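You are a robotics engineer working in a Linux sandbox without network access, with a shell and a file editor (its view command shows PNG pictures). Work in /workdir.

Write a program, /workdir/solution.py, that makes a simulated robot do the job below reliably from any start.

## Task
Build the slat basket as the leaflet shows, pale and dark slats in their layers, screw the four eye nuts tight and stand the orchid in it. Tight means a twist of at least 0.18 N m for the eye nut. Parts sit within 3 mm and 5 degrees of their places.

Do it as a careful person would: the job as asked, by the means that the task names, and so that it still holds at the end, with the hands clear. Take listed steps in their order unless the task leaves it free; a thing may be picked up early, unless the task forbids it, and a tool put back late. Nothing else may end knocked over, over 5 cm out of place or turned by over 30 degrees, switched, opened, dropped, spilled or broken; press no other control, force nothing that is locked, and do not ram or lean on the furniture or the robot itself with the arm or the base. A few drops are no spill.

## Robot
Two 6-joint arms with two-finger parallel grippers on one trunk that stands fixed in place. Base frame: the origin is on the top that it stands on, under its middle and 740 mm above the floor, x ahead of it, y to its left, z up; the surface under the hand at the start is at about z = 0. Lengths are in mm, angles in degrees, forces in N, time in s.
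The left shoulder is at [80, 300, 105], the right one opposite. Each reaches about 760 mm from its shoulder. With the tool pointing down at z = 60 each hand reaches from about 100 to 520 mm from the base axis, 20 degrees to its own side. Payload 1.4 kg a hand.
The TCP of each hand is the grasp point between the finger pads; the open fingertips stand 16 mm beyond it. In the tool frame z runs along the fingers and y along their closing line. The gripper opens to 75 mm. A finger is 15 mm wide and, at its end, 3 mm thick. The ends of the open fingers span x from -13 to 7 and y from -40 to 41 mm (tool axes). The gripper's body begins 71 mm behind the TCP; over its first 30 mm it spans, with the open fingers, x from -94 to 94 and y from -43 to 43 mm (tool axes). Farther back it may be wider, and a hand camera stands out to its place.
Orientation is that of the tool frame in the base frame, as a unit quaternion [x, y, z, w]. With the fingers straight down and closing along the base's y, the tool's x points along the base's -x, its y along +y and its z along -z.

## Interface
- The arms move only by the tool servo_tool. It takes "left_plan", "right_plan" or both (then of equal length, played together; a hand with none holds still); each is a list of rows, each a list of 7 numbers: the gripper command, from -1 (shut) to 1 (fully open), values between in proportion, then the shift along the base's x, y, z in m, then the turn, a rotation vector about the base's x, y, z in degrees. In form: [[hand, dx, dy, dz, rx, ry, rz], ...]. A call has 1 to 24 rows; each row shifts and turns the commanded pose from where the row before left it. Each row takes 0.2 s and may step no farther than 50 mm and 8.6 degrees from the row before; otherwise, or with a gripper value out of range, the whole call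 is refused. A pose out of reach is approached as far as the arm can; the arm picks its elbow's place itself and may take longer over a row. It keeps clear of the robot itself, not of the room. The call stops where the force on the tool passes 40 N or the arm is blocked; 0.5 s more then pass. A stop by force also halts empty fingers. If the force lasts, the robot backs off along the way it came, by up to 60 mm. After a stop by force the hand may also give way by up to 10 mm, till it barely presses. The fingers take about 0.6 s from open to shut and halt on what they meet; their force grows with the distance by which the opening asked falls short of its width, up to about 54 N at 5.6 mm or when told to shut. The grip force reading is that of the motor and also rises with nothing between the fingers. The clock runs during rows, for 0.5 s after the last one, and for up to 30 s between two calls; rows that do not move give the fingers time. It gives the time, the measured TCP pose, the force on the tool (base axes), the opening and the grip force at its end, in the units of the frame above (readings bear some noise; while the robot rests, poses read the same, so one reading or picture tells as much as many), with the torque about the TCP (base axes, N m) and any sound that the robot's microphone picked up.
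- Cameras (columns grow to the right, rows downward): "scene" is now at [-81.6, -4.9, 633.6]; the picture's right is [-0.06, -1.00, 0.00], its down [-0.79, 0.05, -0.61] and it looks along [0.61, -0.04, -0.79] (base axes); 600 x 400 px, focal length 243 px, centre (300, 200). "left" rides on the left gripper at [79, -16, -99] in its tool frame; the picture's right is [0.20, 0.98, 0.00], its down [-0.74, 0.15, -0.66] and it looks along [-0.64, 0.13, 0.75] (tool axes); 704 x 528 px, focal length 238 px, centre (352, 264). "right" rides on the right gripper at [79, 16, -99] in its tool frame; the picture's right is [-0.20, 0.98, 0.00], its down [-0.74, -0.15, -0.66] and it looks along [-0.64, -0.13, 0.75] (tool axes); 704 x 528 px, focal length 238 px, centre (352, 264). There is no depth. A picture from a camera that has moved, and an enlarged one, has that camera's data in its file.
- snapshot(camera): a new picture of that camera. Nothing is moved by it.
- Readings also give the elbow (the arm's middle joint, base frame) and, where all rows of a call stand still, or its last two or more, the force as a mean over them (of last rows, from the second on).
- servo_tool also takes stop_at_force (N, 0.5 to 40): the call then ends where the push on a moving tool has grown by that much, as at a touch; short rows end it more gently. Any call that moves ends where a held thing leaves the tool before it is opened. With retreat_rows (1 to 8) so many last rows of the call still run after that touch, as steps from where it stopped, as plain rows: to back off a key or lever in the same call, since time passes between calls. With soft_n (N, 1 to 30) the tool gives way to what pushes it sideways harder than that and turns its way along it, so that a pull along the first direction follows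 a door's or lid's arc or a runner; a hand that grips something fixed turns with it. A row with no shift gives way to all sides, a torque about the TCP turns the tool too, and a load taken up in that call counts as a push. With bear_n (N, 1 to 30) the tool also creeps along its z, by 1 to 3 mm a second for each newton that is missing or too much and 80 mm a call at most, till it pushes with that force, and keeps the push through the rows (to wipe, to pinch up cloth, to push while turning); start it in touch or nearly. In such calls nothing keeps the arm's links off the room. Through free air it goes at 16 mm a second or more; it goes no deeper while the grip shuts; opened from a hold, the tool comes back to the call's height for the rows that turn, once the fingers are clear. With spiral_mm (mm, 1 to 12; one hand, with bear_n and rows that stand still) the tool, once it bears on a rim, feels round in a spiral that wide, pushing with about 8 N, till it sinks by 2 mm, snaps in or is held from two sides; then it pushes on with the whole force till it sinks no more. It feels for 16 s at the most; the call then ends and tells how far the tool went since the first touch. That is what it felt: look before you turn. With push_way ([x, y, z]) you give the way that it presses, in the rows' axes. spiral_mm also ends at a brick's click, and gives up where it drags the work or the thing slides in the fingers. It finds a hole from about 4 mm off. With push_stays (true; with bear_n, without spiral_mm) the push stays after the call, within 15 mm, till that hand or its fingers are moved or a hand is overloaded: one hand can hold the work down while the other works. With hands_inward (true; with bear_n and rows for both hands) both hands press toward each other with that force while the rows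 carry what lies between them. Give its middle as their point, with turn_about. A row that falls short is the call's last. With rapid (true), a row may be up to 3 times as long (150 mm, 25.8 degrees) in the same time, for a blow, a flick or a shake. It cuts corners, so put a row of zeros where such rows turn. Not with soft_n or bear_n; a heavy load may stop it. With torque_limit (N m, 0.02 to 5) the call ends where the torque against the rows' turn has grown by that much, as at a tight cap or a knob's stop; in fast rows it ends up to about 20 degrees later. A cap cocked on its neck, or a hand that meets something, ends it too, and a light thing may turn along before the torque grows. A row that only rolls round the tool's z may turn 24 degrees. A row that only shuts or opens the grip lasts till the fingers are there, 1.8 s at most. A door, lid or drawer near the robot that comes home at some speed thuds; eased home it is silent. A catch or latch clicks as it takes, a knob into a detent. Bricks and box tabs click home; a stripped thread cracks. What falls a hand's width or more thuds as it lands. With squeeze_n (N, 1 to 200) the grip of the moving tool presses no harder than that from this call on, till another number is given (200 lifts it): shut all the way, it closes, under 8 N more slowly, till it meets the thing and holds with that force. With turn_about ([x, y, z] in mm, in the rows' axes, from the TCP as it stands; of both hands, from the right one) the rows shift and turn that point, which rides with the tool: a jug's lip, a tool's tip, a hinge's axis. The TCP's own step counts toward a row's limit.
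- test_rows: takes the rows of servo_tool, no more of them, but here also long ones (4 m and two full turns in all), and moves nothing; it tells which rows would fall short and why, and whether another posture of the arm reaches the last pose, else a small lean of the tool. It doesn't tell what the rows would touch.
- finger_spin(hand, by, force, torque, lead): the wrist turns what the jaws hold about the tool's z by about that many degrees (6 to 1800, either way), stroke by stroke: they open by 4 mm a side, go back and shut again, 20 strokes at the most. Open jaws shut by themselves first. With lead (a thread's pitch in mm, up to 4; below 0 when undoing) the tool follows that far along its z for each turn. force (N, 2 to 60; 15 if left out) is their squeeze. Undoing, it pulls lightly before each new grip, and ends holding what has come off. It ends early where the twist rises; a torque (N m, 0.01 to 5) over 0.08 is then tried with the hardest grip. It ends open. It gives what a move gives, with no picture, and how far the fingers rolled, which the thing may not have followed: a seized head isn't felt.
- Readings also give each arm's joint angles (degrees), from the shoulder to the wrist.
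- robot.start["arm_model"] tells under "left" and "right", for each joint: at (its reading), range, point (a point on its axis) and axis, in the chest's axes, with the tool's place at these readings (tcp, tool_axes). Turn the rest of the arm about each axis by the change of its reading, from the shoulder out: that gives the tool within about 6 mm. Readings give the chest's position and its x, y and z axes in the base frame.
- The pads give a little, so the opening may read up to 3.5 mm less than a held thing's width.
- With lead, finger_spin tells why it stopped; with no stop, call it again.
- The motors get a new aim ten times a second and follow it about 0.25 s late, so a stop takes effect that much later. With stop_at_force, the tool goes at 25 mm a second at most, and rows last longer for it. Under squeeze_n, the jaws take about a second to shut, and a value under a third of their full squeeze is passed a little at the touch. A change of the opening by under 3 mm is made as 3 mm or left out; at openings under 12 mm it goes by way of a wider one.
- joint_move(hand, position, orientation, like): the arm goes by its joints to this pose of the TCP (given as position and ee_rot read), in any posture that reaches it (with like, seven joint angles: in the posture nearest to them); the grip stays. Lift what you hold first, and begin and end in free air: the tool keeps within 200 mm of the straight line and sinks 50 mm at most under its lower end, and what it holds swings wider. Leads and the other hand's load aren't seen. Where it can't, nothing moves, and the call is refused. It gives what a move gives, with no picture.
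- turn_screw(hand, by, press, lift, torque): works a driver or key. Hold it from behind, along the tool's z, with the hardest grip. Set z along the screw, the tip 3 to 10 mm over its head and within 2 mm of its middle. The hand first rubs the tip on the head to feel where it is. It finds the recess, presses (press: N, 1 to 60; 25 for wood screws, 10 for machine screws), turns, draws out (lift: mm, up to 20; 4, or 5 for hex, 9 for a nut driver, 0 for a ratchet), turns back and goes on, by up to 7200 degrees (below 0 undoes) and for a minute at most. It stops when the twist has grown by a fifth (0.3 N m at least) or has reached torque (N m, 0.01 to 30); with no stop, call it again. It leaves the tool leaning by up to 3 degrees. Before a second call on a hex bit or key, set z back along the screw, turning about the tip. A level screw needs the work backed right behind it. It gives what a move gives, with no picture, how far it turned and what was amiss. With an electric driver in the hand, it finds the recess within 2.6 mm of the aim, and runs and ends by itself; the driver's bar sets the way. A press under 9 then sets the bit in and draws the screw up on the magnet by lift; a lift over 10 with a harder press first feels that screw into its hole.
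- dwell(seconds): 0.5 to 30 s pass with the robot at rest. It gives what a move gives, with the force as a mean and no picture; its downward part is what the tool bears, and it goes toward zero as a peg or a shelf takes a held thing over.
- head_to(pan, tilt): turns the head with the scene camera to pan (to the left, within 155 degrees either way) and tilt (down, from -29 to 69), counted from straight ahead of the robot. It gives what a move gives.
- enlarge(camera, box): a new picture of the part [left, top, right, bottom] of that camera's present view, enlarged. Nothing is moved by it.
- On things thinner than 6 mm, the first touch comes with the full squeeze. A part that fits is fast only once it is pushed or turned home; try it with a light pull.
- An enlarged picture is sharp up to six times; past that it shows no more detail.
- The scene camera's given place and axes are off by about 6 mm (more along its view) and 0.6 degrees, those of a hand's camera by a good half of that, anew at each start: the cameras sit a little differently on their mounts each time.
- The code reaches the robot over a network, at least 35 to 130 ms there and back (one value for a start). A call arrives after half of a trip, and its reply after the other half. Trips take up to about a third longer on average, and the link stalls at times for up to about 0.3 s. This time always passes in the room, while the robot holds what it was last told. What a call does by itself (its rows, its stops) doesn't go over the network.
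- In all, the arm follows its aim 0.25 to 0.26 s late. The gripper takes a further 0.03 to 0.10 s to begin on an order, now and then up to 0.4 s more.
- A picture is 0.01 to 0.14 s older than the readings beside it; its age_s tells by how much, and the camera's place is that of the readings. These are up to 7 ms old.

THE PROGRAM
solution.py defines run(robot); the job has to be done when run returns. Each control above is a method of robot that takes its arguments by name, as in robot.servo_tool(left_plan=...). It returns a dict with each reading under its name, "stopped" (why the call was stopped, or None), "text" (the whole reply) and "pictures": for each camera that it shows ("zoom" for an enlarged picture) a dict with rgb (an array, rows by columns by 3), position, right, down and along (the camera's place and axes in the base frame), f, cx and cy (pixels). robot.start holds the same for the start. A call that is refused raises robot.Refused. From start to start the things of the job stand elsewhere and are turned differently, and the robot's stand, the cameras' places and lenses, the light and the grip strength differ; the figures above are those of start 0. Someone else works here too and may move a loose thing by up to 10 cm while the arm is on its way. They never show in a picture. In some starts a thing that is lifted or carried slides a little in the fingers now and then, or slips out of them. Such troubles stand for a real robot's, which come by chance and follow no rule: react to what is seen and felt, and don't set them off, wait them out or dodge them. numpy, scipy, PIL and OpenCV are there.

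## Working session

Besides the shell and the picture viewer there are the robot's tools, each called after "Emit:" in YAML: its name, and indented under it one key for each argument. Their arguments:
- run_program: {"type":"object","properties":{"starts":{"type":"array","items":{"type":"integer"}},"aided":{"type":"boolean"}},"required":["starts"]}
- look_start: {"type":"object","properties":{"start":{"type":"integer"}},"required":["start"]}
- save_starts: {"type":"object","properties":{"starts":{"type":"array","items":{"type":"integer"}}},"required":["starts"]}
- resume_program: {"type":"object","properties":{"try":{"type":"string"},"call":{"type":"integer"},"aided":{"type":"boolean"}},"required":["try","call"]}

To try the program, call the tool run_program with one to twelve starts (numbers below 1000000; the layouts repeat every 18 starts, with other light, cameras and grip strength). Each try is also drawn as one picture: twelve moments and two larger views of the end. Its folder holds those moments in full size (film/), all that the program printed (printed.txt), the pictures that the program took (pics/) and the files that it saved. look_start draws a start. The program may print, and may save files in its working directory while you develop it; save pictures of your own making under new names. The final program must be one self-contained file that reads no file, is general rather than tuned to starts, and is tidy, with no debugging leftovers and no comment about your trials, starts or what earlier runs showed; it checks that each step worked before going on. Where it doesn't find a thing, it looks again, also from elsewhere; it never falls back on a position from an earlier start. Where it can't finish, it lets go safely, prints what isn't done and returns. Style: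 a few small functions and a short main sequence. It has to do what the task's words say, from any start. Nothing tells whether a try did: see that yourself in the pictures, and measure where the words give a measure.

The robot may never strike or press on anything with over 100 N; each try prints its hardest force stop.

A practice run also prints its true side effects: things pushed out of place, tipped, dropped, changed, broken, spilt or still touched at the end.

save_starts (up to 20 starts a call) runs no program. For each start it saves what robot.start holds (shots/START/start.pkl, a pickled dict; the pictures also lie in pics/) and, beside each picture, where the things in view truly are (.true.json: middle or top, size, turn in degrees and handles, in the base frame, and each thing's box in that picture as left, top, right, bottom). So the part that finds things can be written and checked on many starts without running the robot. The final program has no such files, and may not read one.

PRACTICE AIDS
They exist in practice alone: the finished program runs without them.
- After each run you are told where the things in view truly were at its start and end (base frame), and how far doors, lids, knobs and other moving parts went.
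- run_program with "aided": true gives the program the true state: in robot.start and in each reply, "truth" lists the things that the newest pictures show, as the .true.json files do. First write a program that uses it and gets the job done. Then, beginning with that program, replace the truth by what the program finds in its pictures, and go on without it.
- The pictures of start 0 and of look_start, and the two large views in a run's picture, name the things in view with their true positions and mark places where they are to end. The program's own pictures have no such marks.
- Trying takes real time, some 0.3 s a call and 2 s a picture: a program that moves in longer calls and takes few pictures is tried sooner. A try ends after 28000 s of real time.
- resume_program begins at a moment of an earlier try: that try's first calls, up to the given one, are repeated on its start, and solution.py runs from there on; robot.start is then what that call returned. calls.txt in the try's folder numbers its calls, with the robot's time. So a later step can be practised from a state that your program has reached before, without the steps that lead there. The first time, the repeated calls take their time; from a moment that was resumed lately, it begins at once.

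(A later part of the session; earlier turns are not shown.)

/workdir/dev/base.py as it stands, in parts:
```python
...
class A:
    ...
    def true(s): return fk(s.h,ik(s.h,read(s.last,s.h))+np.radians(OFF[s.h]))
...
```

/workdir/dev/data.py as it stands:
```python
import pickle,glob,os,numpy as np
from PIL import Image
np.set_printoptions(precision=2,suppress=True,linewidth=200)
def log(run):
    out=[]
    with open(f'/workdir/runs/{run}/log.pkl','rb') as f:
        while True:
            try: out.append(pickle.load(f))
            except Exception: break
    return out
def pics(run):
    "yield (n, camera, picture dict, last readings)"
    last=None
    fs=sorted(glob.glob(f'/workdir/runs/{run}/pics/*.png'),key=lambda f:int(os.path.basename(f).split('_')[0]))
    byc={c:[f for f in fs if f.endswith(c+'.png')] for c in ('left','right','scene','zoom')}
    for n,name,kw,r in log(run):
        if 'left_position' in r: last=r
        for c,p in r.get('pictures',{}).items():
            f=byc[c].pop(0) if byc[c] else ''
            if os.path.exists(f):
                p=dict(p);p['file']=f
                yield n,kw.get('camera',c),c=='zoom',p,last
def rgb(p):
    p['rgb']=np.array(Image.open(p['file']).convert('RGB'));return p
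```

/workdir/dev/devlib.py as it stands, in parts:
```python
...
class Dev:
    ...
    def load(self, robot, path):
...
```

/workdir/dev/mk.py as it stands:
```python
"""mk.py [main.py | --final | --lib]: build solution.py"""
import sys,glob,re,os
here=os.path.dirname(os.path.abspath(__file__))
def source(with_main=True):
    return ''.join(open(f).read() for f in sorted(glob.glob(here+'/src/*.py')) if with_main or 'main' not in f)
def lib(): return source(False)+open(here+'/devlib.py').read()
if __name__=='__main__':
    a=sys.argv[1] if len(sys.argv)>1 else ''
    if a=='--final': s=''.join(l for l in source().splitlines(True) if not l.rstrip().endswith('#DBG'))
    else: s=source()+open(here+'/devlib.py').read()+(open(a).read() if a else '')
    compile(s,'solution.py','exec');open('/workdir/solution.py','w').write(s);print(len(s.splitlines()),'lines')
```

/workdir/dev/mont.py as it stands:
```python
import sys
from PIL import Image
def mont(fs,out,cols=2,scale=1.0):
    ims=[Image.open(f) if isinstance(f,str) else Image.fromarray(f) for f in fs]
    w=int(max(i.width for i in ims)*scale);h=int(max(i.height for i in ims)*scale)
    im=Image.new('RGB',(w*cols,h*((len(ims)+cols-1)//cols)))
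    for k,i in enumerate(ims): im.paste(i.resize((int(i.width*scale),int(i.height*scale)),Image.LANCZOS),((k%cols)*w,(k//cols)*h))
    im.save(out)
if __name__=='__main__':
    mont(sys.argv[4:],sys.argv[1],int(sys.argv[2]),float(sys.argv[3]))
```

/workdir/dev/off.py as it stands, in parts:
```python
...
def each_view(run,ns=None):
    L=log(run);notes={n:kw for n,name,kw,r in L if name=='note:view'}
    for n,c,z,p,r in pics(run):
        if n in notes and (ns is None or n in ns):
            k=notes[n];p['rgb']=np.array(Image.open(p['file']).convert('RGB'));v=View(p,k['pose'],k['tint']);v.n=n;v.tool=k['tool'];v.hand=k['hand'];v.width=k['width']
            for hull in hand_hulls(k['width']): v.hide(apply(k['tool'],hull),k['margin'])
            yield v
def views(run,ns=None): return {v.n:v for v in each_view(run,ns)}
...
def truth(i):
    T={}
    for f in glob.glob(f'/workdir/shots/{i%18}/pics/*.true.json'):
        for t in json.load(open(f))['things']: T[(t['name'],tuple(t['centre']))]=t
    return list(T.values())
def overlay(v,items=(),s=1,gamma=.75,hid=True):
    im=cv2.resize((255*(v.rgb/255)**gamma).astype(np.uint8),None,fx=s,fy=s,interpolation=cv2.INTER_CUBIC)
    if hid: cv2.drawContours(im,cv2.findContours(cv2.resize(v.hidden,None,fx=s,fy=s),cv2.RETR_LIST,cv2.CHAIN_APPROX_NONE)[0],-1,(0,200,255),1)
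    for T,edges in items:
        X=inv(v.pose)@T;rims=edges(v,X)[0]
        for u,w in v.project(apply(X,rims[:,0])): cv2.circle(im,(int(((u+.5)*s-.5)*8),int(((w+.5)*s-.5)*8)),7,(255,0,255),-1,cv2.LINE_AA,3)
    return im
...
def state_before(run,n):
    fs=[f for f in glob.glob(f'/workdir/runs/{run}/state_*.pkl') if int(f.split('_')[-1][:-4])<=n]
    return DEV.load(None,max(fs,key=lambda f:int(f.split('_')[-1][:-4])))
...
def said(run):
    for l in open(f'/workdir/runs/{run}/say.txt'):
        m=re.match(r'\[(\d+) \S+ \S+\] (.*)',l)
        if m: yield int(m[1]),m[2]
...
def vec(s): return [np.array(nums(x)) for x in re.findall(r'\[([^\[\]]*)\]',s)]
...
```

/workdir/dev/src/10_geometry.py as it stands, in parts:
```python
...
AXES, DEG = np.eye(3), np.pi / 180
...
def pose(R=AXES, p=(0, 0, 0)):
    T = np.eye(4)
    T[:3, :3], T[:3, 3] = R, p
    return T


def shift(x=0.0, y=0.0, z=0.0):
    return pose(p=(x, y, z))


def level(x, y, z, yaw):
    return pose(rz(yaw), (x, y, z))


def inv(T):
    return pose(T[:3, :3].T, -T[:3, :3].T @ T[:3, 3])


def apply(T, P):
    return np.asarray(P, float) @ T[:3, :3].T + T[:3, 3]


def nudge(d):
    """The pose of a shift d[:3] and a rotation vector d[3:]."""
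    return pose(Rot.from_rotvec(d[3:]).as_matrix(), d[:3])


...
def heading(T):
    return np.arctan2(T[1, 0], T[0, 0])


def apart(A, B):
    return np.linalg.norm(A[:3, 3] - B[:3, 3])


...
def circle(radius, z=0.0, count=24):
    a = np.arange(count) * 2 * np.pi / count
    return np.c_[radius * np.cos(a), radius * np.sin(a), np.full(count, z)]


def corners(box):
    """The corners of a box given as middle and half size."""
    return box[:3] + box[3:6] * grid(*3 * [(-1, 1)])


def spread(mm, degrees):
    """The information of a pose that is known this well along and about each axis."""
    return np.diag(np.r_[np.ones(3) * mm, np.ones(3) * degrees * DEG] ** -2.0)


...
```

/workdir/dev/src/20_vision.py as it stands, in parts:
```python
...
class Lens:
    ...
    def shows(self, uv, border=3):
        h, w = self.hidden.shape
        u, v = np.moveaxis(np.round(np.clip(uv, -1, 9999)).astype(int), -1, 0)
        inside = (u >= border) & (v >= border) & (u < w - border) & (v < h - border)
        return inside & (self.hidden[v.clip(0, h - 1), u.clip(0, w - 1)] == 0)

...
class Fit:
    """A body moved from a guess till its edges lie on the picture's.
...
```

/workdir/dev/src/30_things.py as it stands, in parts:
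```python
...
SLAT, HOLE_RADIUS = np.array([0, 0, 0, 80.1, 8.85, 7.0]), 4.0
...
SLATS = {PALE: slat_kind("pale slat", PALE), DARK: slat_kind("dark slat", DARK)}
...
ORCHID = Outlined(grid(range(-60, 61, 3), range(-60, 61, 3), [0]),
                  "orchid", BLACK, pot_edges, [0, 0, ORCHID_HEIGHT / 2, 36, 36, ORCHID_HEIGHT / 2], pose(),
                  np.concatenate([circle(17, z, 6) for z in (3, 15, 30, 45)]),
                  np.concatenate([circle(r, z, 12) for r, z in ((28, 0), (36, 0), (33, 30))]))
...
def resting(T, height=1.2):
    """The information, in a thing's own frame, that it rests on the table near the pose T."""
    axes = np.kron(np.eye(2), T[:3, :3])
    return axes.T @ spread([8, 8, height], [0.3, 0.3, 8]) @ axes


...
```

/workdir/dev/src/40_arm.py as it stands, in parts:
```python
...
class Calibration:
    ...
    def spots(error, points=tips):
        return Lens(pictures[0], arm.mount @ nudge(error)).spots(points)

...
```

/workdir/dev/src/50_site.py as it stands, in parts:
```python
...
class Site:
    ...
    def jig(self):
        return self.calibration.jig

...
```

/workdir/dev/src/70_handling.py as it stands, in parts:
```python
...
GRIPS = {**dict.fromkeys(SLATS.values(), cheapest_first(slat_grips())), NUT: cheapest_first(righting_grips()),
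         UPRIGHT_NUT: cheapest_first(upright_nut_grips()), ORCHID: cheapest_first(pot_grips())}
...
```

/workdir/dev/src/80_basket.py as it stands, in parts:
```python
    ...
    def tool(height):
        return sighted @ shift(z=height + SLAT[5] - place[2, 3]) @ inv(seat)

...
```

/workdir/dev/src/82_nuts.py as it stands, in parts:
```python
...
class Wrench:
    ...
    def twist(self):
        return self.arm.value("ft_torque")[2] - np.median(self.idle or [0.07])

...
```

```bash
cd /workdir/dev; cat > truejig.py <<'E'
"""the jig's true pose for a run, from loose slats seen together with it"""
from off import *
def true_jig(run):
    site=state_before(run,141) if '25' not in run[-2:] else state_before(run,128)
    s=int(run.split('start')[1]);tr=[t for t in truth(s) if 'slat' in t['name']]
    A=[];B=[]
    for t in site.things:
        if t.kind.tone in SLATS:
            k=min(tr,key=lambda x:np.linalg.norm(np.array(x['centre'])-t.pose[:3,3]))
            if np.linalg.norm(np.array(k['centre'])-t.pose[:3,3])<35: t.true=k
    for v in each_view(run,range(8,60)):
        f=Fit(v,site.jig,site.jig_edges,spread(4,1.5),(8,6,4,3,2))
        if f.share<.7: continue
        v.pose=site.jig@inv(f.seen)
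        for t in site.things:
            if hasattr(t,'true') and apart(t.pose,site.jig)<260 and v.shows(v.spots(apply(t.pose,corners(SLAT)))).all():
                g=Fit(v,t.pose,t.kind.edges,resting(t.pose,.2),(8,6,4,2))
                if g.share>.8: A.append(apply(inv(site.jig),g.pose[:3,3])[:2]);B.append(t.true['centre'][:2])
    A,B=np.array(A)@[1,1j],np.array(B)@[1,1j];a=np.angle(((B-B.mean())*np.conj(A-A.mean())).sum());c=B.mean()-np.exp(1j*a)*A.mean()
    return level(c.real,c.imag,0,a),len(A),np.abs(c+np.exp(1j*a)*A-B).mean(),np.abs(A.mean())
if __name__=='__main__':
    J={}
    for run in sys.argv[1:]:
        try: T,n,res,off_=true_jig(run)
        except Exception as e: print(run,e);continue
        o=[t for n_,name,kw,r in log(run) for t in r.get('truth',[]) if 'orchid' in t['name']][-1]
        print(run,T[:2,3].round(1),round(heading(T)/DEG,1),n,round(res,1),round(off_),'orchid',(np.array(o['centre'][:2])-T[:2,3]).round(1),o['yaw']);J[int(run.split('start')[1])%18]=T
    pickle.dump(J,open('/tmp/J2.pkl','wb'))
E
python3 truejig.py 032_start19 032_start22 034_start{25..34}; python3 -c "
import pickle;J=pickle.load(open('/tmp/J.pkl','rb'));print(J[19][:2,3],J[22][:2,3])"
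```

```text
032_start19 [ 379.6 -104.4] 0.1 9 1.1 150 orchid [  70.4 -438.6] -100.0
032_start22 [ 377.1 -205.7] -0.8 5 0.6 159 orchid [ 188.9 -398.3] -79.0
034_start25 [378.9 194.5] -0.2 4 1.5 32 orchid [ 4.1 11.5] 134.0
034_start26 [ 378.6 -105.2] -0.0 23 1.1 52 orchid [13.4  5.2] -23.0
034_start27 [ 378.8 -104.9] -0.1 29 1.5 19 orchid [5.2 3.9] -159.0
034_start28 [ 379.3 -106.4] -0.0 14 1.2 147 orchid [9.7 9.4] 67.0
034_start29 [ 378.8 -105.6] 0.1 21 1.4 142 orchid [10.2  3.6] -11.0
034_start30 [ 378.9 -105.6] -0.0 18 1.1 155 orchid [7.1 4.6] -30.0
034_start31 [ 378.9 -206.3] 0.0 17 0.9 108 orchid [13.1  4.3] 8.0
034_start32 [ 378.7 -105.9] -0.0 12 0.6 146 orchid [5.3 2.9] -135.0
034_start33 [ 328.7 -156.4] -0.1 6 0.6 177 orchid [10.3  5.4] 48.0
034_start34 [ 378.7 -105.3] 0.0 20 1.8 68 orchid [6.3 1.3] -125.0
[ 378.81845238 -105.68154762] [ 377.8353495 -205.5898021]
```

```bash
cd /workdir/dev; cat > /tmp/a.py <<'E'
import sys; sys.path.insert(0,'/workdir/dev')
from off import *
J=pickle.load(open('/tmp/J2.pkl','rb'));ims=[]
for s in range(26,35):
    run=f'034_start{s}';S=list(said(run));L={n:r for n,name,kw,r in log(run) if 'truth' in r}
    site=state_before(run,999);site.built=[]
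    mv=[l for n,l in S if l.startswith('move')][-1];g=min(GRIPS[ORCHID],key=lambda g:np.abs(g.tool[[0,2],3]-vec(mv)[2]).sum())
    for n,l in [(n,l) for n,l in S if l.startswith(' sight')]:
        v=views(run,(n,))[n];jig=site.jig@nudge(vec(l)[0]*[1,1,1,DEG,DEG,DEG])
        t=[t for t in L[n]['truth'] if 'orchid' in t['name']][0];y=t['yaw']*DEG
        mid=apply(jig@inv(J[s%18]),np.array(t['centre'])-2.7*np.array([np.cos(y),np.sin(y),0]))
        nominal=v.tool@inv(g.tool);seat=nominal
        for m,lh in S:
            if lh.startswith(' held'): seat=seat@nudge(vec(lh)[0]*[1,1,1,DEG,DEG,DEG])
        print(s,n,'true-nominal',(apply(inv(nominal),mid)-[0,0,72]).round(1),'true-measured',(apply(inv(seat),mid)-[0,0,72]).round(1),t['tilt'],'meas pitch',round(twist(inv(nominal)@seat)[4]/DEG,1))
    n=[n for n,l in S if l.startswith(' held')][-2];z=views(run,(n,))[n];T=z.tool@inv(g.tool)@shift(*(apply(inv(nominal),mid)-[0,0,72]))
    im=overlay(z,[(T,pot_edges)],hid=False,gamma=.55)
    for u,w in z.spots(apply(T,np.r_[circle(26,73,40),circle(26,66,40)])): cv2.circle(im,(int(u),int(w)),1,(0,255,255),-1)
    ims.append(cv2.resize(im[40:340,240:440],None,fx=2,fy=2,interpolation=cv2.INTER_CUBIC))
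mont(ims[:8],'/tmp/m.jpg',4)
E
python3 /tmp/a.py
```

```text
26 229 true-nominal [ 3.2  0.1 -2.6] true-measured [ 5.7 -0.8 -4.9] 1 meas pitch -0.5
26 231 true-nominal [ 4.8 -0.3 -2.1] true-measured [ 7.3 -1.3 -4.5] 1 meas pitch -0.5
27 152 true-nominal [ 3.1 -0.4 -4.9] true-measured [ 4.3 -1.4 -5.3] 1 meas pitch -0.1
27 154 true-nominal [ 5.   0.2 -4.6] true-measured [ 6.2 -0.8 -4.9] 1 meas pitch -0.1
28 153 true-nominal [ 3.2  1.5 -1.6] true-measured [ 6.7  0.5 -5.6] 2 meas pitch -0.9
28 155 true-nominal [ 4.8  1.3 -2. ] true-measured [ 8.3  0.2 -6. ] 2 meas pitch -0.9
29 153 true-nominal [ 6.  -0.  -3.6] true-measured [ 5.9 -0.8 -6.6] 2 meas pitch 0.9
29 155 true-nominal [ 7.9  0.6 -3.7] true-measured [ 7.9 -0.1 -6.7] 1 meas pitch 0.9
30 153 true-nominal [ 3.4  1.8 -3.9] true-measured [ 8.  -0.2 -3.3] 4 meas pitch -4.9
30 155 true-nominal [ 4.2  0.7 -3.6] true-measured [ 8.8 -1.3 -3. ] 7 meas pitch -4.9
31 154 true-nominal [10.3  1.2 -2.2] true-measured [ 6.3  0.4 -4.2] 1 meas pitch -1.0
31 156 true-nominal [10.6  1.3 -2.1] true-measured [ 6.7  0.5 -4.2] 1 meas pitch -1.0
32 153 true-nominal [ 3.8  0.1 -3.2] true-measured [ 6.3 -0.8 -5.2] 1 meas pitch -0.5
32 155 true-nominal [ 5.2  1.4 -3.9] true-measured [ 7.7  0.5 -5.9] 2 meas pitch -0.5
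33 154 true-nominal [ 3.2  0.7 -4. ] true-measured [ 5.9 -0.2 -5. ] 1 meas pitch -0.0
33 156 true-nominal [ 4.2  1.5 -4. ] true-measured [ 6.9  0.6 -5.1] 2 meas pitch -0.0
34 153 true-nominal [ 2.1 -0.5 -3.2] true-measured [ 5.1 -1.2 -5.4] 2 meas pitch 0.3
34 155 true-nominal [ 3.5 -0.2 -3.6] true-measured [ 6.5 -0.9 -5.8] 1 meas pitch 0.3
```

View /tmp/m.jpg

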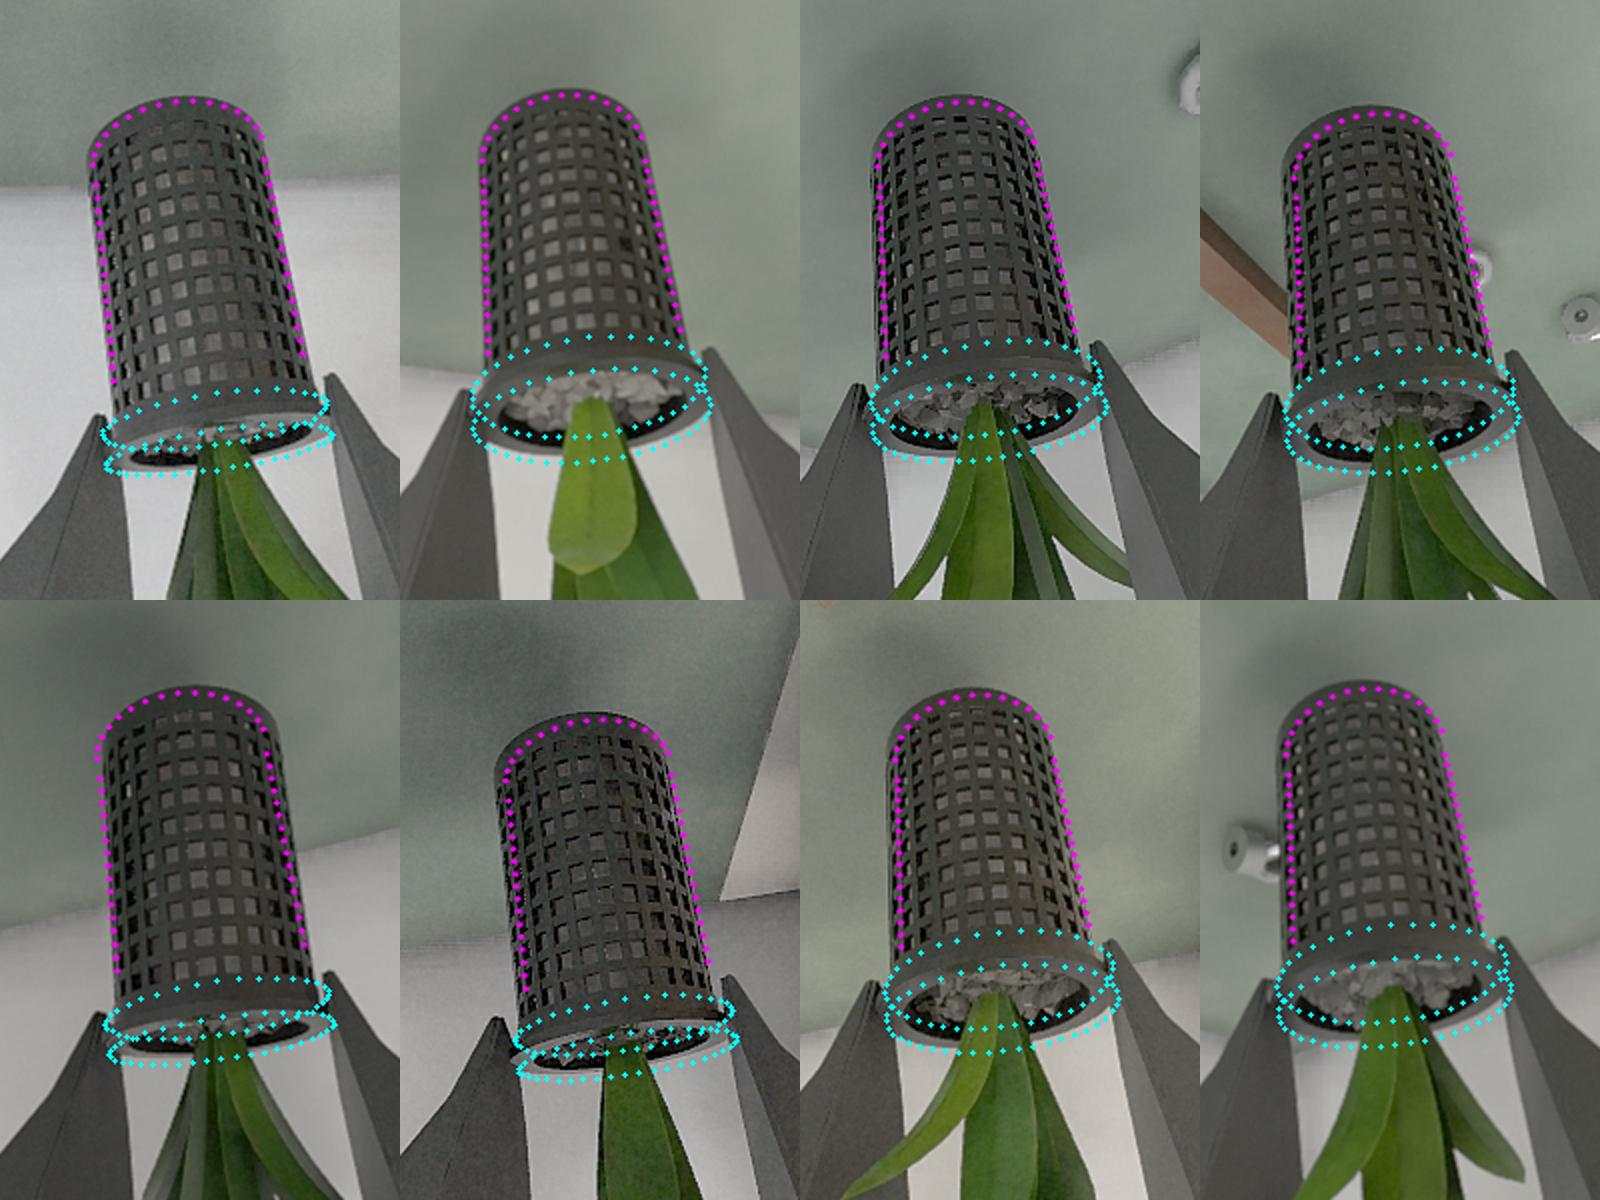

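```bash
cd /workdir/dev; wc -l src/*.py; cat src/10_geometry.py src/20_vision.py
```

```text
  211 src/10_geometry.py
  243 src/20_vision.py
  242 src/30_things.py
  293 src/40_arm.py
  223 src/50_site.py
  128 src/60_survey.py
  304 src/70_handling.py
   86 src/80_basket.py
  141 src/82_nuts.py
   19 src/85_orchid.py
   89 src/90_main.py
 1979 total
"""Builds the slat basket, screws its eye nuts tight and stands the orchid in it.

Lengths are in mm. Poses are 4 x 4 matrices, in the base frame unless told otherwise.
"""
import copy
import itertools

import cv2
import numpy as np
from scipy.spatial.transform import Rotation as Rot


class Mishap(Exception):
    """A step that did not work."""


# ---------------------------------------------------------------- geometry

AXES, DEG = np.eye(3), np.pi / 180


def rx(a):
    c, s = np.cos(a), np.sin(a)
    return np.array([[1, 0, 0], [0, c, -s], [0, s, c]])


def ry(a):
    c, s = np.cos(a), np.sin(a)
    return np.array([[c, 0, s], [0, 1, 0], [-s, 0, c]])


def rz(a):
    c, s = np.cos(a), np.sin(a)
    return np.array([[c, -s, 0], [s, c, 0], [0, 0, 1]])


def pose(R=AXES, p=(0, 0, 0)):
    T = np.eye(4)
    T[:3, :3], T[:3, 3] = R, p
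    return T


def shift(x=0.0, y=0.0, z=0.0):
    return pose(p=(x, y, z))


def level(x, y, z, yaw):
    return pose(rz(yaw), (x, y, z))


def inv(T):
    return pose(T[:3, :3].T, -T[:3, :3].T @ T[:3, 3])


def apply(T, P):
    return np.asarray(P, float) @ T[:3, :3].T + T[:3, 3]


def nudge(d):
    """The pose of a shift d[:3] and a rotation vector d[3:]."""
    return pose(Rot.from_rotvec(d[3:]).as_matrix(), d[:3])


def twist(T):
    return np.r_[T[:3, 3], Rot.from_matrix(T[:3, :3]).as_rotvec()]


def heading(T):
    return np.arctan2(T[1, 0], T[0, 0])


def apart(A, B):
    return np.linalg.norm(A[:3, 3] - B[:3, 3])


def turned(A, B):
    return np.linalg.norm(twist(inv(A) @ B)[3:])


def between(A, B, share):
    """The pose at this share of the straight way from A to B."""
    return A @ nudge(share * twist(inv(A) @ B))


def unit(v):
    return v / (np.linalg.norm(v, axis=-1, keepdims=True) + 1e-9)


def grid(*ranges):
    return np.array(list(itertools.product(*ranges)), float)


def circle(radius, z=0.0, count=24):
    a = np.arange(count) * 2 * np.pi / count
    return np.c_[radius * np.cos(a), radius * np.sin(a), np.full(count, z)]


def corners(box):
    """The corners of a box given as middle and half size."""
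    return box[:3] + box[3:6] * grid(*3 * [(-1, 1)])


def spread(mm, degrees):
    """The information of a pose that is known this well along and about each axis."""
    return np.diag(np.r_[np.ones(3) * mm, np.ones(3) * degrees * DEG] ** -2.0)


# ---------------------------------------------------------------- the arms' build

SIDE = {"left": 1.0, "right": -1.0}
FOOT = {hand: np.array([60.0, 300.0 * side, 105.0]) for hand, side in SIDE.items()}
UPPER, FORE, WRIST, HAND, CRANK, FORE_BEND = 264.0, 252.3, 74.0, 166.3, 44.0, 13.76 * DEG
LOW = np.array([-148.0, -88.0, 2.0, -88.0, 2.0, -118.0]) * DEG
HIGH = np.array([173.0, 118.0, 175.0, 88.0, 178.0, 118.0]) * DEG
OPEN, TIP, LENS = 75.0, 16.0, {hand: [79, -16 * side, -101] for hand, side in SIDE.items()}
FINGER = np.array([[16, -4, 6.5, 3], [6, -12.5, 7, 5], [-12, -25, 7.5, 11], [-39, -45, 8, 22], [-58, -85, 8, 27],
                   [-70, -85, 8, 23]])  # cuts through a finger: z, least x, most x, thickness
PALM = np.array([[-37, 0, -82, 57, 43, 19], [-44, 0, -115, 33, 33, 14]], float)


def chain(hand, q):
    """The places and axes of the six joints, and the tool's pose, at the joint angles q."""
    s, R = SIDE[hand], rz(-SIDE[hand] * q[0])
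    shoulder = FOOT[hand] + 20.0 * R[:, 0]
    elbow = shoulder + UPPER * (R @ ry(q[1]))[:, 2]
    wrist = elbow + FORE * (R @ ry(q[1] + q[2] - FORE_BEND))[:, 2]
    W = R @ ry(q[1] + q[2] + q[3])
    H = W @ rx(-s * (q[4] - np.pi / 2)) @ rz(-s * q[5])
    knuckle = wrist + WRIST * W[:, 2]
    places = np.array([FOOT[hand], shoulder, elbow, wrist, knuckle, knuckle])
    axes = np.array([-s * AXES[2], R[:, 1], R[:, 1], R[:, 1], -s * W[:, 0], -s * H[:, 2]])
    return places, axes, pose(H, knuckle + H @ [CRANK, 0, HAND])


def fk(hand, q):
    return chain(hand, q)[2]


def ik(hand, T):
    """The joint angles for a tool pose; beyond the links' length the elbow comes out straight."""
    s = SIDE[hand]
    knuckle = T[:3, 3] - T[:3, :3] @ [CRANK, 0, HAND] - FOOT[hand]
    azimuth = np.arctan2(knuckle[1], knuckle[0])
    R = rz(-azimuth) @ T[:3, :3]
    pitch = np.arctan2(R[0, 2], R[2, 2]) % (2 * np.pi)
    r, z = np.hypot(*knuckle[:2]) - 20.0 - WRIST * np.sin(pitch), knuckle[2] - WRIST * np.cos(pitch)
    bend = np.arccos(np.clip((r * r + z * z - UPPER ** 2 - FORE ** 2) / (2 * UPPER * FORE), -1, 1))
    lift = np.arctan2(r, z) - np.arctan2(FORE * np.sin(bend), UPPER + FORE * np.cos(bend))
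    return np.array([-s * azimuth, lift, bend + FORE_BEND, pitch - lift - bend - FORE_BEND,
                     np.pi / 2 + s * np.arcsin(np.clip(R[1, 2], -1, 1)), -s * np.arctan2(R[1, 0], R[1, 1])])


def leeway(q):
    """Degrees left to the nearest joint limit or to a nearly straight elbow."""
    return min((q - LOW).min(), (HIGH - q).min(), q[2] - FORE_BEND - 0.25) / DEG


def camera_gap(hand, q):
    """How far the hand's camera is from where the robot keeps it off its own upper arm."""
    places, _, T = chain(hand, q)
    return np.linalg.norm(np.linspace(places[1], places[2], 12) - apply(T, LENS[hand]), axis=1).min() - 80


def weight_torques(hand, q):
    """What the links' weight puts on each joint, in N m."""
    places, axes, T = chain(hand, q)
    middles = np.array([places[1:3].mean(0), places[2:4].mean(0), places[3], places[4], apply(T, [-35, 0, -95])])
    borne = np.array([1.4, 1.0, 0.4, 0.4, 0.7]) * (np.arange(6)[:, None] <= [1, 2, 2, 3, 5])
    lever = borne @ middles - borne.sum(1, keepdims=True) * places
    return -9.81e-3 * (axes[:, 0] * lever[:, 1] - axes[:, 1] * lever[:, 0])


def pointing(yaw, tilt, lean=0.0):
    """The tool's axes with the fingers tilted from straight down toward this yaw (degrees)."""
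    return rz(yaw * DEG) @ ry((180 - tilt) * DEG) @ rx(lean * DEG)


def finger_cut(z, count):
    """Points round the cut at z through the finger on the +y side, with shut jaws."""
    least, most, thick = (np.interp(-z, -FINGER[:, 0], FINGER[:, k]) for k in (1, 2, 3))
    return grid(np.linspace(least, most, count), (0, thick), [z])


def both_fingers(points, opening):
    one = points + np.eye(points.shape[1])[1] * opening / 2
    return one, one * (1 - 2 * np.eye(points.shape[1])[1])


def hand_hulls(opening):
    """The gripper as convex parts in the tool's frame."""
    parts = [np.r_[finger_cut(a, 2), finger_cut(b, 2)] for a, b in zip(FINGER[:, 0], FINGER[1:, 0])]
    return [f for part in parts for f in both_fingers(part, opening)] + [corners(box) for box in PALM]


def balls(points, radius):
    return np.c_[points, np.full(len(points), radius)]


FINGER_BALLS = balls(np.concatenate([finger_cut(z, 3 + int(16 - z) // 9) for z in (16, 12, 7, 1, *range(-6, -71, -8))]), 0)
PALM_BALLS = np.r_[balls(grid(np.linspace(-86, 6, 8), np.linspace(-35, 35, 6), (-79, -93)), 9),
                   balls(grid([-44], [0], (-115, -140, -165)), 36)]


def hand_balls(hand, opening):
    """The gripper, its camera and the camera's boom as balls in the tool's frame."""
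    boom = np.linspace([-14, 0, -125], LENS[hand], 12)
    return np.r_[(*both_fingers(FINGER_BALLS, opening), PALM_BALLS, balls(boom, 8), balls(boom[-1:], 17))]


def link_balls(places):
    return balls(np.concatenate([np.linspace(a, b, 6) for a, b in zip(places[1:4], places[2:5])]), 48)


# ---------------------------------------------------------------- pictures

TABLE, PALE, DARK, GREY, LEAF, BLACK, SHADE, ANY = range(8)
HUES = np.array([[0.0, 0.0], [0.29, 0.22], [0.45, 0.15], [0.11, -0.12], [-0.2, 0.6]], np.float32)


def chroma(rgb, blur=0.8):
    light = np.log(cv2.GaussianBlur(rgb.astype(np.float32), (0, 0), blur) + 4)
    return light[..., :2] - light[..., 1:]


def table_hue(rgb):
    """The hue of the table, which is the greenest large thing under a hand."""
    hue = chroma(rgb, 1.5)[:220].reshape(-1, 2)
    return np.median(hue[hue[:, 0] < np.percentile(hue[:, 0], 30) + 0.04], axis=0)


def given_pose(picture):
    axes = Rot.from_matrix(np.array([picture["right"], picture["down"], picture["along"]]).T)
    return pose(axes.as_matrix(), picture["position"])


def pixels(image, uv):
    flat = uv.reshape(-1, uv.shape[-2], 2).astype(np.float32)
    out = cv2.remap(image, flat[..., 0], flat[..., 1], cv2.INTER_LINEAR, borderMode=cv2.BORDER_REPLICATE)
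    return out.reshape(uv.shape[:-1] + image.shape[2:])


class Lens:
    """A camera at its pose, and the parts of its picture that are hidden."""

    def __init__(self, picture, camera):
        self.f, self.centre = picture["f"], np.array([picture["cx"], picture["cy"]]) - 0.5
        self.pose, self.hidden = camera, np.zeros(picture["rgb"].shape[:2], np.uint8)

    def project(self, P):
        return self.f * P[..., :2] / np.maximum(P[..., 2:], 1.0) + self.centre

    def spots(self, P):
        """Where points of the base frame lie in the picture."""
        return self.project(apply(inv(self.pose), P))

    def rays(self, uv):
        return np.concatenate([(uv - self.centre) / self.f, np.ones_like(uv[..., :1])], -1)

    def ground(self, uv, z):
        """Where the rays of these pixels come down to the height z."""
        rays = self.rays(np.asarray(uv, float)) @ self.pose[:3, :3].T
        return self.pose[:3, 3] + rays * (z - self.pose[2, 3]) / np.minimum(rays[..., 2:], -1e-3)

    def shows(self, uv, border=3):
        h, w = self.hidden.shape
        u, v = np.moveaxis(np.round(np.clip(uv, -1, 9999)).astype(int), -1, 0)
        inside = (u >= border) & (v >= border) & (u < w - border) & (v < h - border)
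        return inside & (self.hidden[v.clip(0, h - 1), u.clip(0, w - 1)] == 0)

    def hide(self, points, margin=1.0):
        """Leave out what the hull of these points covers, widened by a margin (mm)."""
        P = apply(inv(self.pose), points)
        P = P[P[:, 2] > 5]
        if len(P) > 2:
            hull = cv2.convexHull(np.clip(self.project(P), -9999, 9999).astype(np.int32))
            cv2.fillConvexPoly(self.hidden, hull, 1)
            cv2.polylines(self.hidden, [hull], True, 1, int(min(2 * margin * self.f / P[:, 2].mean(), 200)) + 3)


class View(Lens):
    """A picture, with each pixel's likeness to the table, the two woods, grey things, leaves and black mesh, and its shade."""

    def __init__(self, picture, camera, tint):
        super().__init__(picture, camera)
        self.rgb = picture["rgb"].astype(np.float32)
        hue = chroma(self.rgb) - tint
        far = np.stack([((hue[..., 0] - a) / 0.06) ** 2 + ((hue[..., 1] - b) / 0.09) ** 2 for a, b in HUES])
        like = np.exp(-0.5 * np.minimum(far - far.min(0), 40)).astype(np.float32)
        like, light = like / like.sum(0), self.rgb.mean(-1)
        table = np.median(np.append(light[like[TABLE] > 0.7], 90))
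        mesh = cv2.GaussianBlur(cv2.morphologyEx(light, cv2.MORPH_OPEN, np.ones((5, 5))), (0, 0), 0.8) / table
        red = np.clip((self.rgb[..., 0] - self.rgb[..., 1]) / table / 0.08 - 0.5, 0, 1)
        black, shade = np.clip((0.62 - mesh) / 0.17, 0, 1) * (1 - red), -np.log(self.rgb[..., 0] + 8)
        self.like = np.dstack([*like, black, shade]).astype(np.float32)

    def lens(self):
        """The view without its picture, which takes much room."""
        lens = Lens({"f": self.f, "cx": 0, "cy": 0, "rgb": self.rgb}, self.pose)
        lens.centre, lens.hidden = self.centre, self.hidden
        return lens

    def tone(self, tone, uv):
        return pixels(self.like[..., tone], uv)


# ---------------------------------------------------------------- outlines
# A rim is a point on a body's outline, the outline's direction there and the way out of the body.

BEVEL = 1.0


def first_hit(boxes, eye, rays):
    """For each ray, the run to the first box (rows: middle, half size, tone) and that box's tone."""
    rays = np.where(np.abs(rays) < 1e-9, 1e-9, rays)[:, None]
    a, b = (boxes[:, :3] - boxes[:, 3:6] - eye) / rays, (boxes[:, :3] + boxes[:, 3:6] - eye) / rays
    near, far = np.minimum(a, b).max(-1), np.maximum(a, b).min(-1)
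    near = np.where((near < far) & (far > 0), near, np.inf)
    run = near.min(1)
    return run, np.where(np.isfinite(run), boxes[near.argmin(1), 6], TABLE).astype(int)


def rounded(core, way, hint, radius, eye):
    """The rims where the line of sight grazes a round edge about these core points."""
    out = unit(np.cross(way, core - eye))
    out = out * np.where((out * hint).sum(-1, keepdims=True) < 0, -1, 1)
    return np.stack([core + radius * out, np.broadcast_to(way, core.shape), out], 1)


def box_rims(box, eye, step, thin):
    """A box's outline, but for the edges behind a face that is seen under a thinner angle than this."""
    middle, half = box[:3], box[3:6] - BEVEL
    beyond = {(axis, sign): sign * (eye[axis] - middle[axis]) - half[axis] for axis in range(3) for sign in (-1, 1)}
    out, far = [np.zeros((0, 3, 3))], np.linalg.norm(eye - middle)
    for (axis, i, j), si, sj in itertools.product(itertools.permutations(range(3)), (-1, 1), (-1, 1)):
        if beyond[i, si] > 0 >= beyond[j, sj] and (j != 2 or 2 * half[j] * beyond[i, si] > thin * far ** 2):
            t = np.linspace(1.5 - half[axis], half[axis] - 1.5, max(3, int(2 * half[axis] / step)))
            corner = si * AXES[i] + sj * AXES[j]
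            out.append(rounded(middle + corner * half + t[:, None] * AXES[axis], AXES[axis], corner, BEVEL, eye))
    return np.concatenate(out)


def cone_rims(foot, top, radii, eye, count):
    """The two sides of an upright cylinder or slim cone."""
    core, side = np.linspace(foot, top, count), np.cross(AXES[2], np.subtract(foot, eye))
    return np.concatenate([rounded(core, AXES[2], s * side, np.linspace(*radii, count)[:, None], eye) for s in (-1, 1)])


def end_rims(radius, z, up, eye, count=36):
    """The round edge of a body's upper (up = 1) or lower (-1) end, where it is part of the outline."""
    out, core = circle(1, 0, count), circle(radius, z, count)
    keep = (((eye - core) * out).sum(1) > 0) != (up * (eye[2] - z) > 0)
    return rounded(core, np.cross(AXES[2], out), out + up * AXES[2], 0, eye)[keep]


def normals(view, X, rims):
    """Rims of a body at X (camera frame): their places, their pixels and their outward ways in the picture."""
    P = apply(X, rims[:, 0])
    uv = view.project(P)
    along, outward = (view.project(P + 0.1 * rims[:, k] @ X[:3, :3].T) - uv for k in (1, 2))
    n = unit(along[:, ::-1] * [1, -1])
    return P, uv, n * np.sign((n * outward).sum(1, keepdims=True))


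def outline(view, X, boxes, posts=(), step=4.0, first=0):
    """The visible rims of boxes (from the first on) and grey posts at X, with the tones inside and outside of them."""
    eye = inv(X)[:3, 3]
    parts = [(box_rims(box, eye, step, 4.0 / view.f), box[6]) for box in boxes[first:]]
    parts += [(cone_rims(foot, top, (radius, radius), eye, 7), GREY) for foot, top, radius in posts]
    rims = np.concatenate([r for r, _ in parts])
    inner = np.concatenate([np.full(len(r), tone, int) for r, tone in parts])
    P, uv, n = normals(view, X, rims)
    keep = (P[:, 2] > 20) & view.shows(uv) & (first_hit(boxes, eye, rims[:, 0] + 0.6 * rims[:, 2] - eye)[0] > 0.99)
    outer = [first_hit(boxes, eye, view.rays(uv + (s + 0.5 * view.f / P[:, 2:]) * n) @ X[:3, :3])[1] for s in (0.5, 3.0)]
    keep &= (outer[0] == outer[1]) & (outer[0] != inner)
    return rims[keep], inner[keep], outer[0][keep]


def plain_outline(view, X, rims, tone, outer=ANY):
    P = apply(X, rims[:, 0])
    keep = (P[:, 2] > 20) & view.shows(view.project(P))
    return rims[keep], np.full(keep.sum(), tone), np.broadcast_to(outer, len(rims))[keep]


def contrast(view, uv, n, inner, outer, offsets):
    """How well each rim's two tones meet at these offsets along its normal, from 0 to 1."""
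    def tones(steps):
        return sum(pixels(view.like, uv[:, None] + (offsets + s)[:, None] * n[:, None]) for s in steps) / len(steps)

    within, beyond, rows = tones((-1.2, -2.4)), tones((1.2, 2.4)), np.arange(len(uv))
    other = np.select([outer[:, None] == ANY, outer[:, None] == SHADE],
                      [1 - beyond[rows, :, inner], np.clip((beyond - within)[..., SHADE] / 0.25, 0, 1)],
                      beyond[rows, :, np.minimum(outer, GREY)])
    return within[rows, :, inner] * other


def match(view, uv, n, inner, outer, reach):
    """The offset of the picture's edge from each rim, and a weight for it."""
    offsets, near = np.arange(-reach, reach + 0.01, 0.5), np.arange(-2.5, 2.51, 0.25)
    good = contrast(view, uv, n, inner, outer, offsets)
    rough = offsets[(good * np.exp(-0.5 * (offsets / reach) ** 2)).argmax(1)]
    line = uv[:, None] + (rough[:, None] + near)[..., None] * n[:, None]
    change = pixels(view.rgb, line + 0.7 * n[:, None]) - pixels(view.rgb, line - 0.7 * n[:, None])
    on_table = (outer == TABLE) | (outer == ANY) & (view.tone(TABLE, line[:, -1]) > 0.5)
    slope = np.where((on_table & (inner < GREY))[:, None], change[..., 1] - change[..., 0], np.linalg.norm(change, axis=-1))
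    slope = np.maximum(slope - 0.55 * slope.max(1, keepdims=True), 0) + 1e-9
    offset = rough + (slope * near).sum(1) / slope.sum(1)
    return offset, good.max(1) * (good.max(1) > 0.25) * view.shows(uv + offset[:, None] * n)


class Fit:
    """A body moved from a guess till its edges lie on the picture's.

    prior is the information on the guess in the body's frame. Gives the pose, the information
    that the picture added, the number of rims in view and the share of them that was found."""

    def __init__(self, view, guess, edges, prior, reaches=(8, 4, 2)):
        start = X = inv(view.pose) @ guess
        self.gained, self.share, self.count = np.zeros((6, 6)), 0.0, 0
        for reach in reaches:
            rims, inner, outer = edges(view, X)
            if len(rims) < 8:
                self.share = 0.0
                break
            _, uv, n = normals(view, X, rims)
            offset, weight = match(view, uv, n, inner, outer, reach)
            for scale in reach * np.array([0.7, 0.4, 0.3, 0.3]):
                P = apply(X, rims[:, 0])
                miss = offset + ((uv - view.project(P)) * n).sum(1)
                g = view.f / P[:, 2:] * np.c_[n, -(n * P[:, :2]).sum(1) / P[:, 2]] @ X[:3, :3]
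                J, w = np.c_[g, np.cross(rims[:, 0], g)], weight / (1 + (miss / scale) ** 2) ** 2
                self.gained = J.T @ (w[:, None] * J)
                X = X @ nudge(np.linalg.solve(self.gained + prior, J.T @ (w * miss) - prior @ twist(inv(start) @ X)))
            self.share, self.count = np.mean((weight > 0) & (np.abs(miss) < 0.75 * reach)), len(rims)
        self.seen, self.pose = X, view.pose @ X


def best_fit(view, guesses, edges, prior, reaches=(8, 4, 2)):
    return max((Fit(view, guess, edges, prior, reaches) for guess in guesses), key=lambda fit: fit.share)


def slide(view, guess, edges, reach):
    """Swing a body about the camera by up to reach pixels, to where its outline falls best on the picture."""
    X = inv(view.pose) @ guess
    rims, inner, outer = edges(view, X)
    if len(rims) < 8:
        return guess
    some = slice(None, None, len(rims) // 250 + 1)
    _, uv, n = normals(view, X, rims[some])
    moves, rows = grid(*2 * [np.arange(-reach, reach + 1, 2.0)]), np.arange(len(uv))
    soft = cv2.GaussianBlur(view.like, (0, 0), 1.5)
    own = pixels(soft, (uv - 3 * n)[:, None] + moves)[rows, :, inner[some]]
    other = pixels(soft, (uv + 3 * n)[:, None] + moves)[rows, :, np.minimum(outer[some], GREY)]
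    a, b = unit(view.rays(uv.mean(0) + np.array([[0, 0], moves[(own * other).sum(0).argmax()]])))
    return view.pose @ nudge(np.r_[0, 0, 0, np.cross(a, b)]) @ X
```

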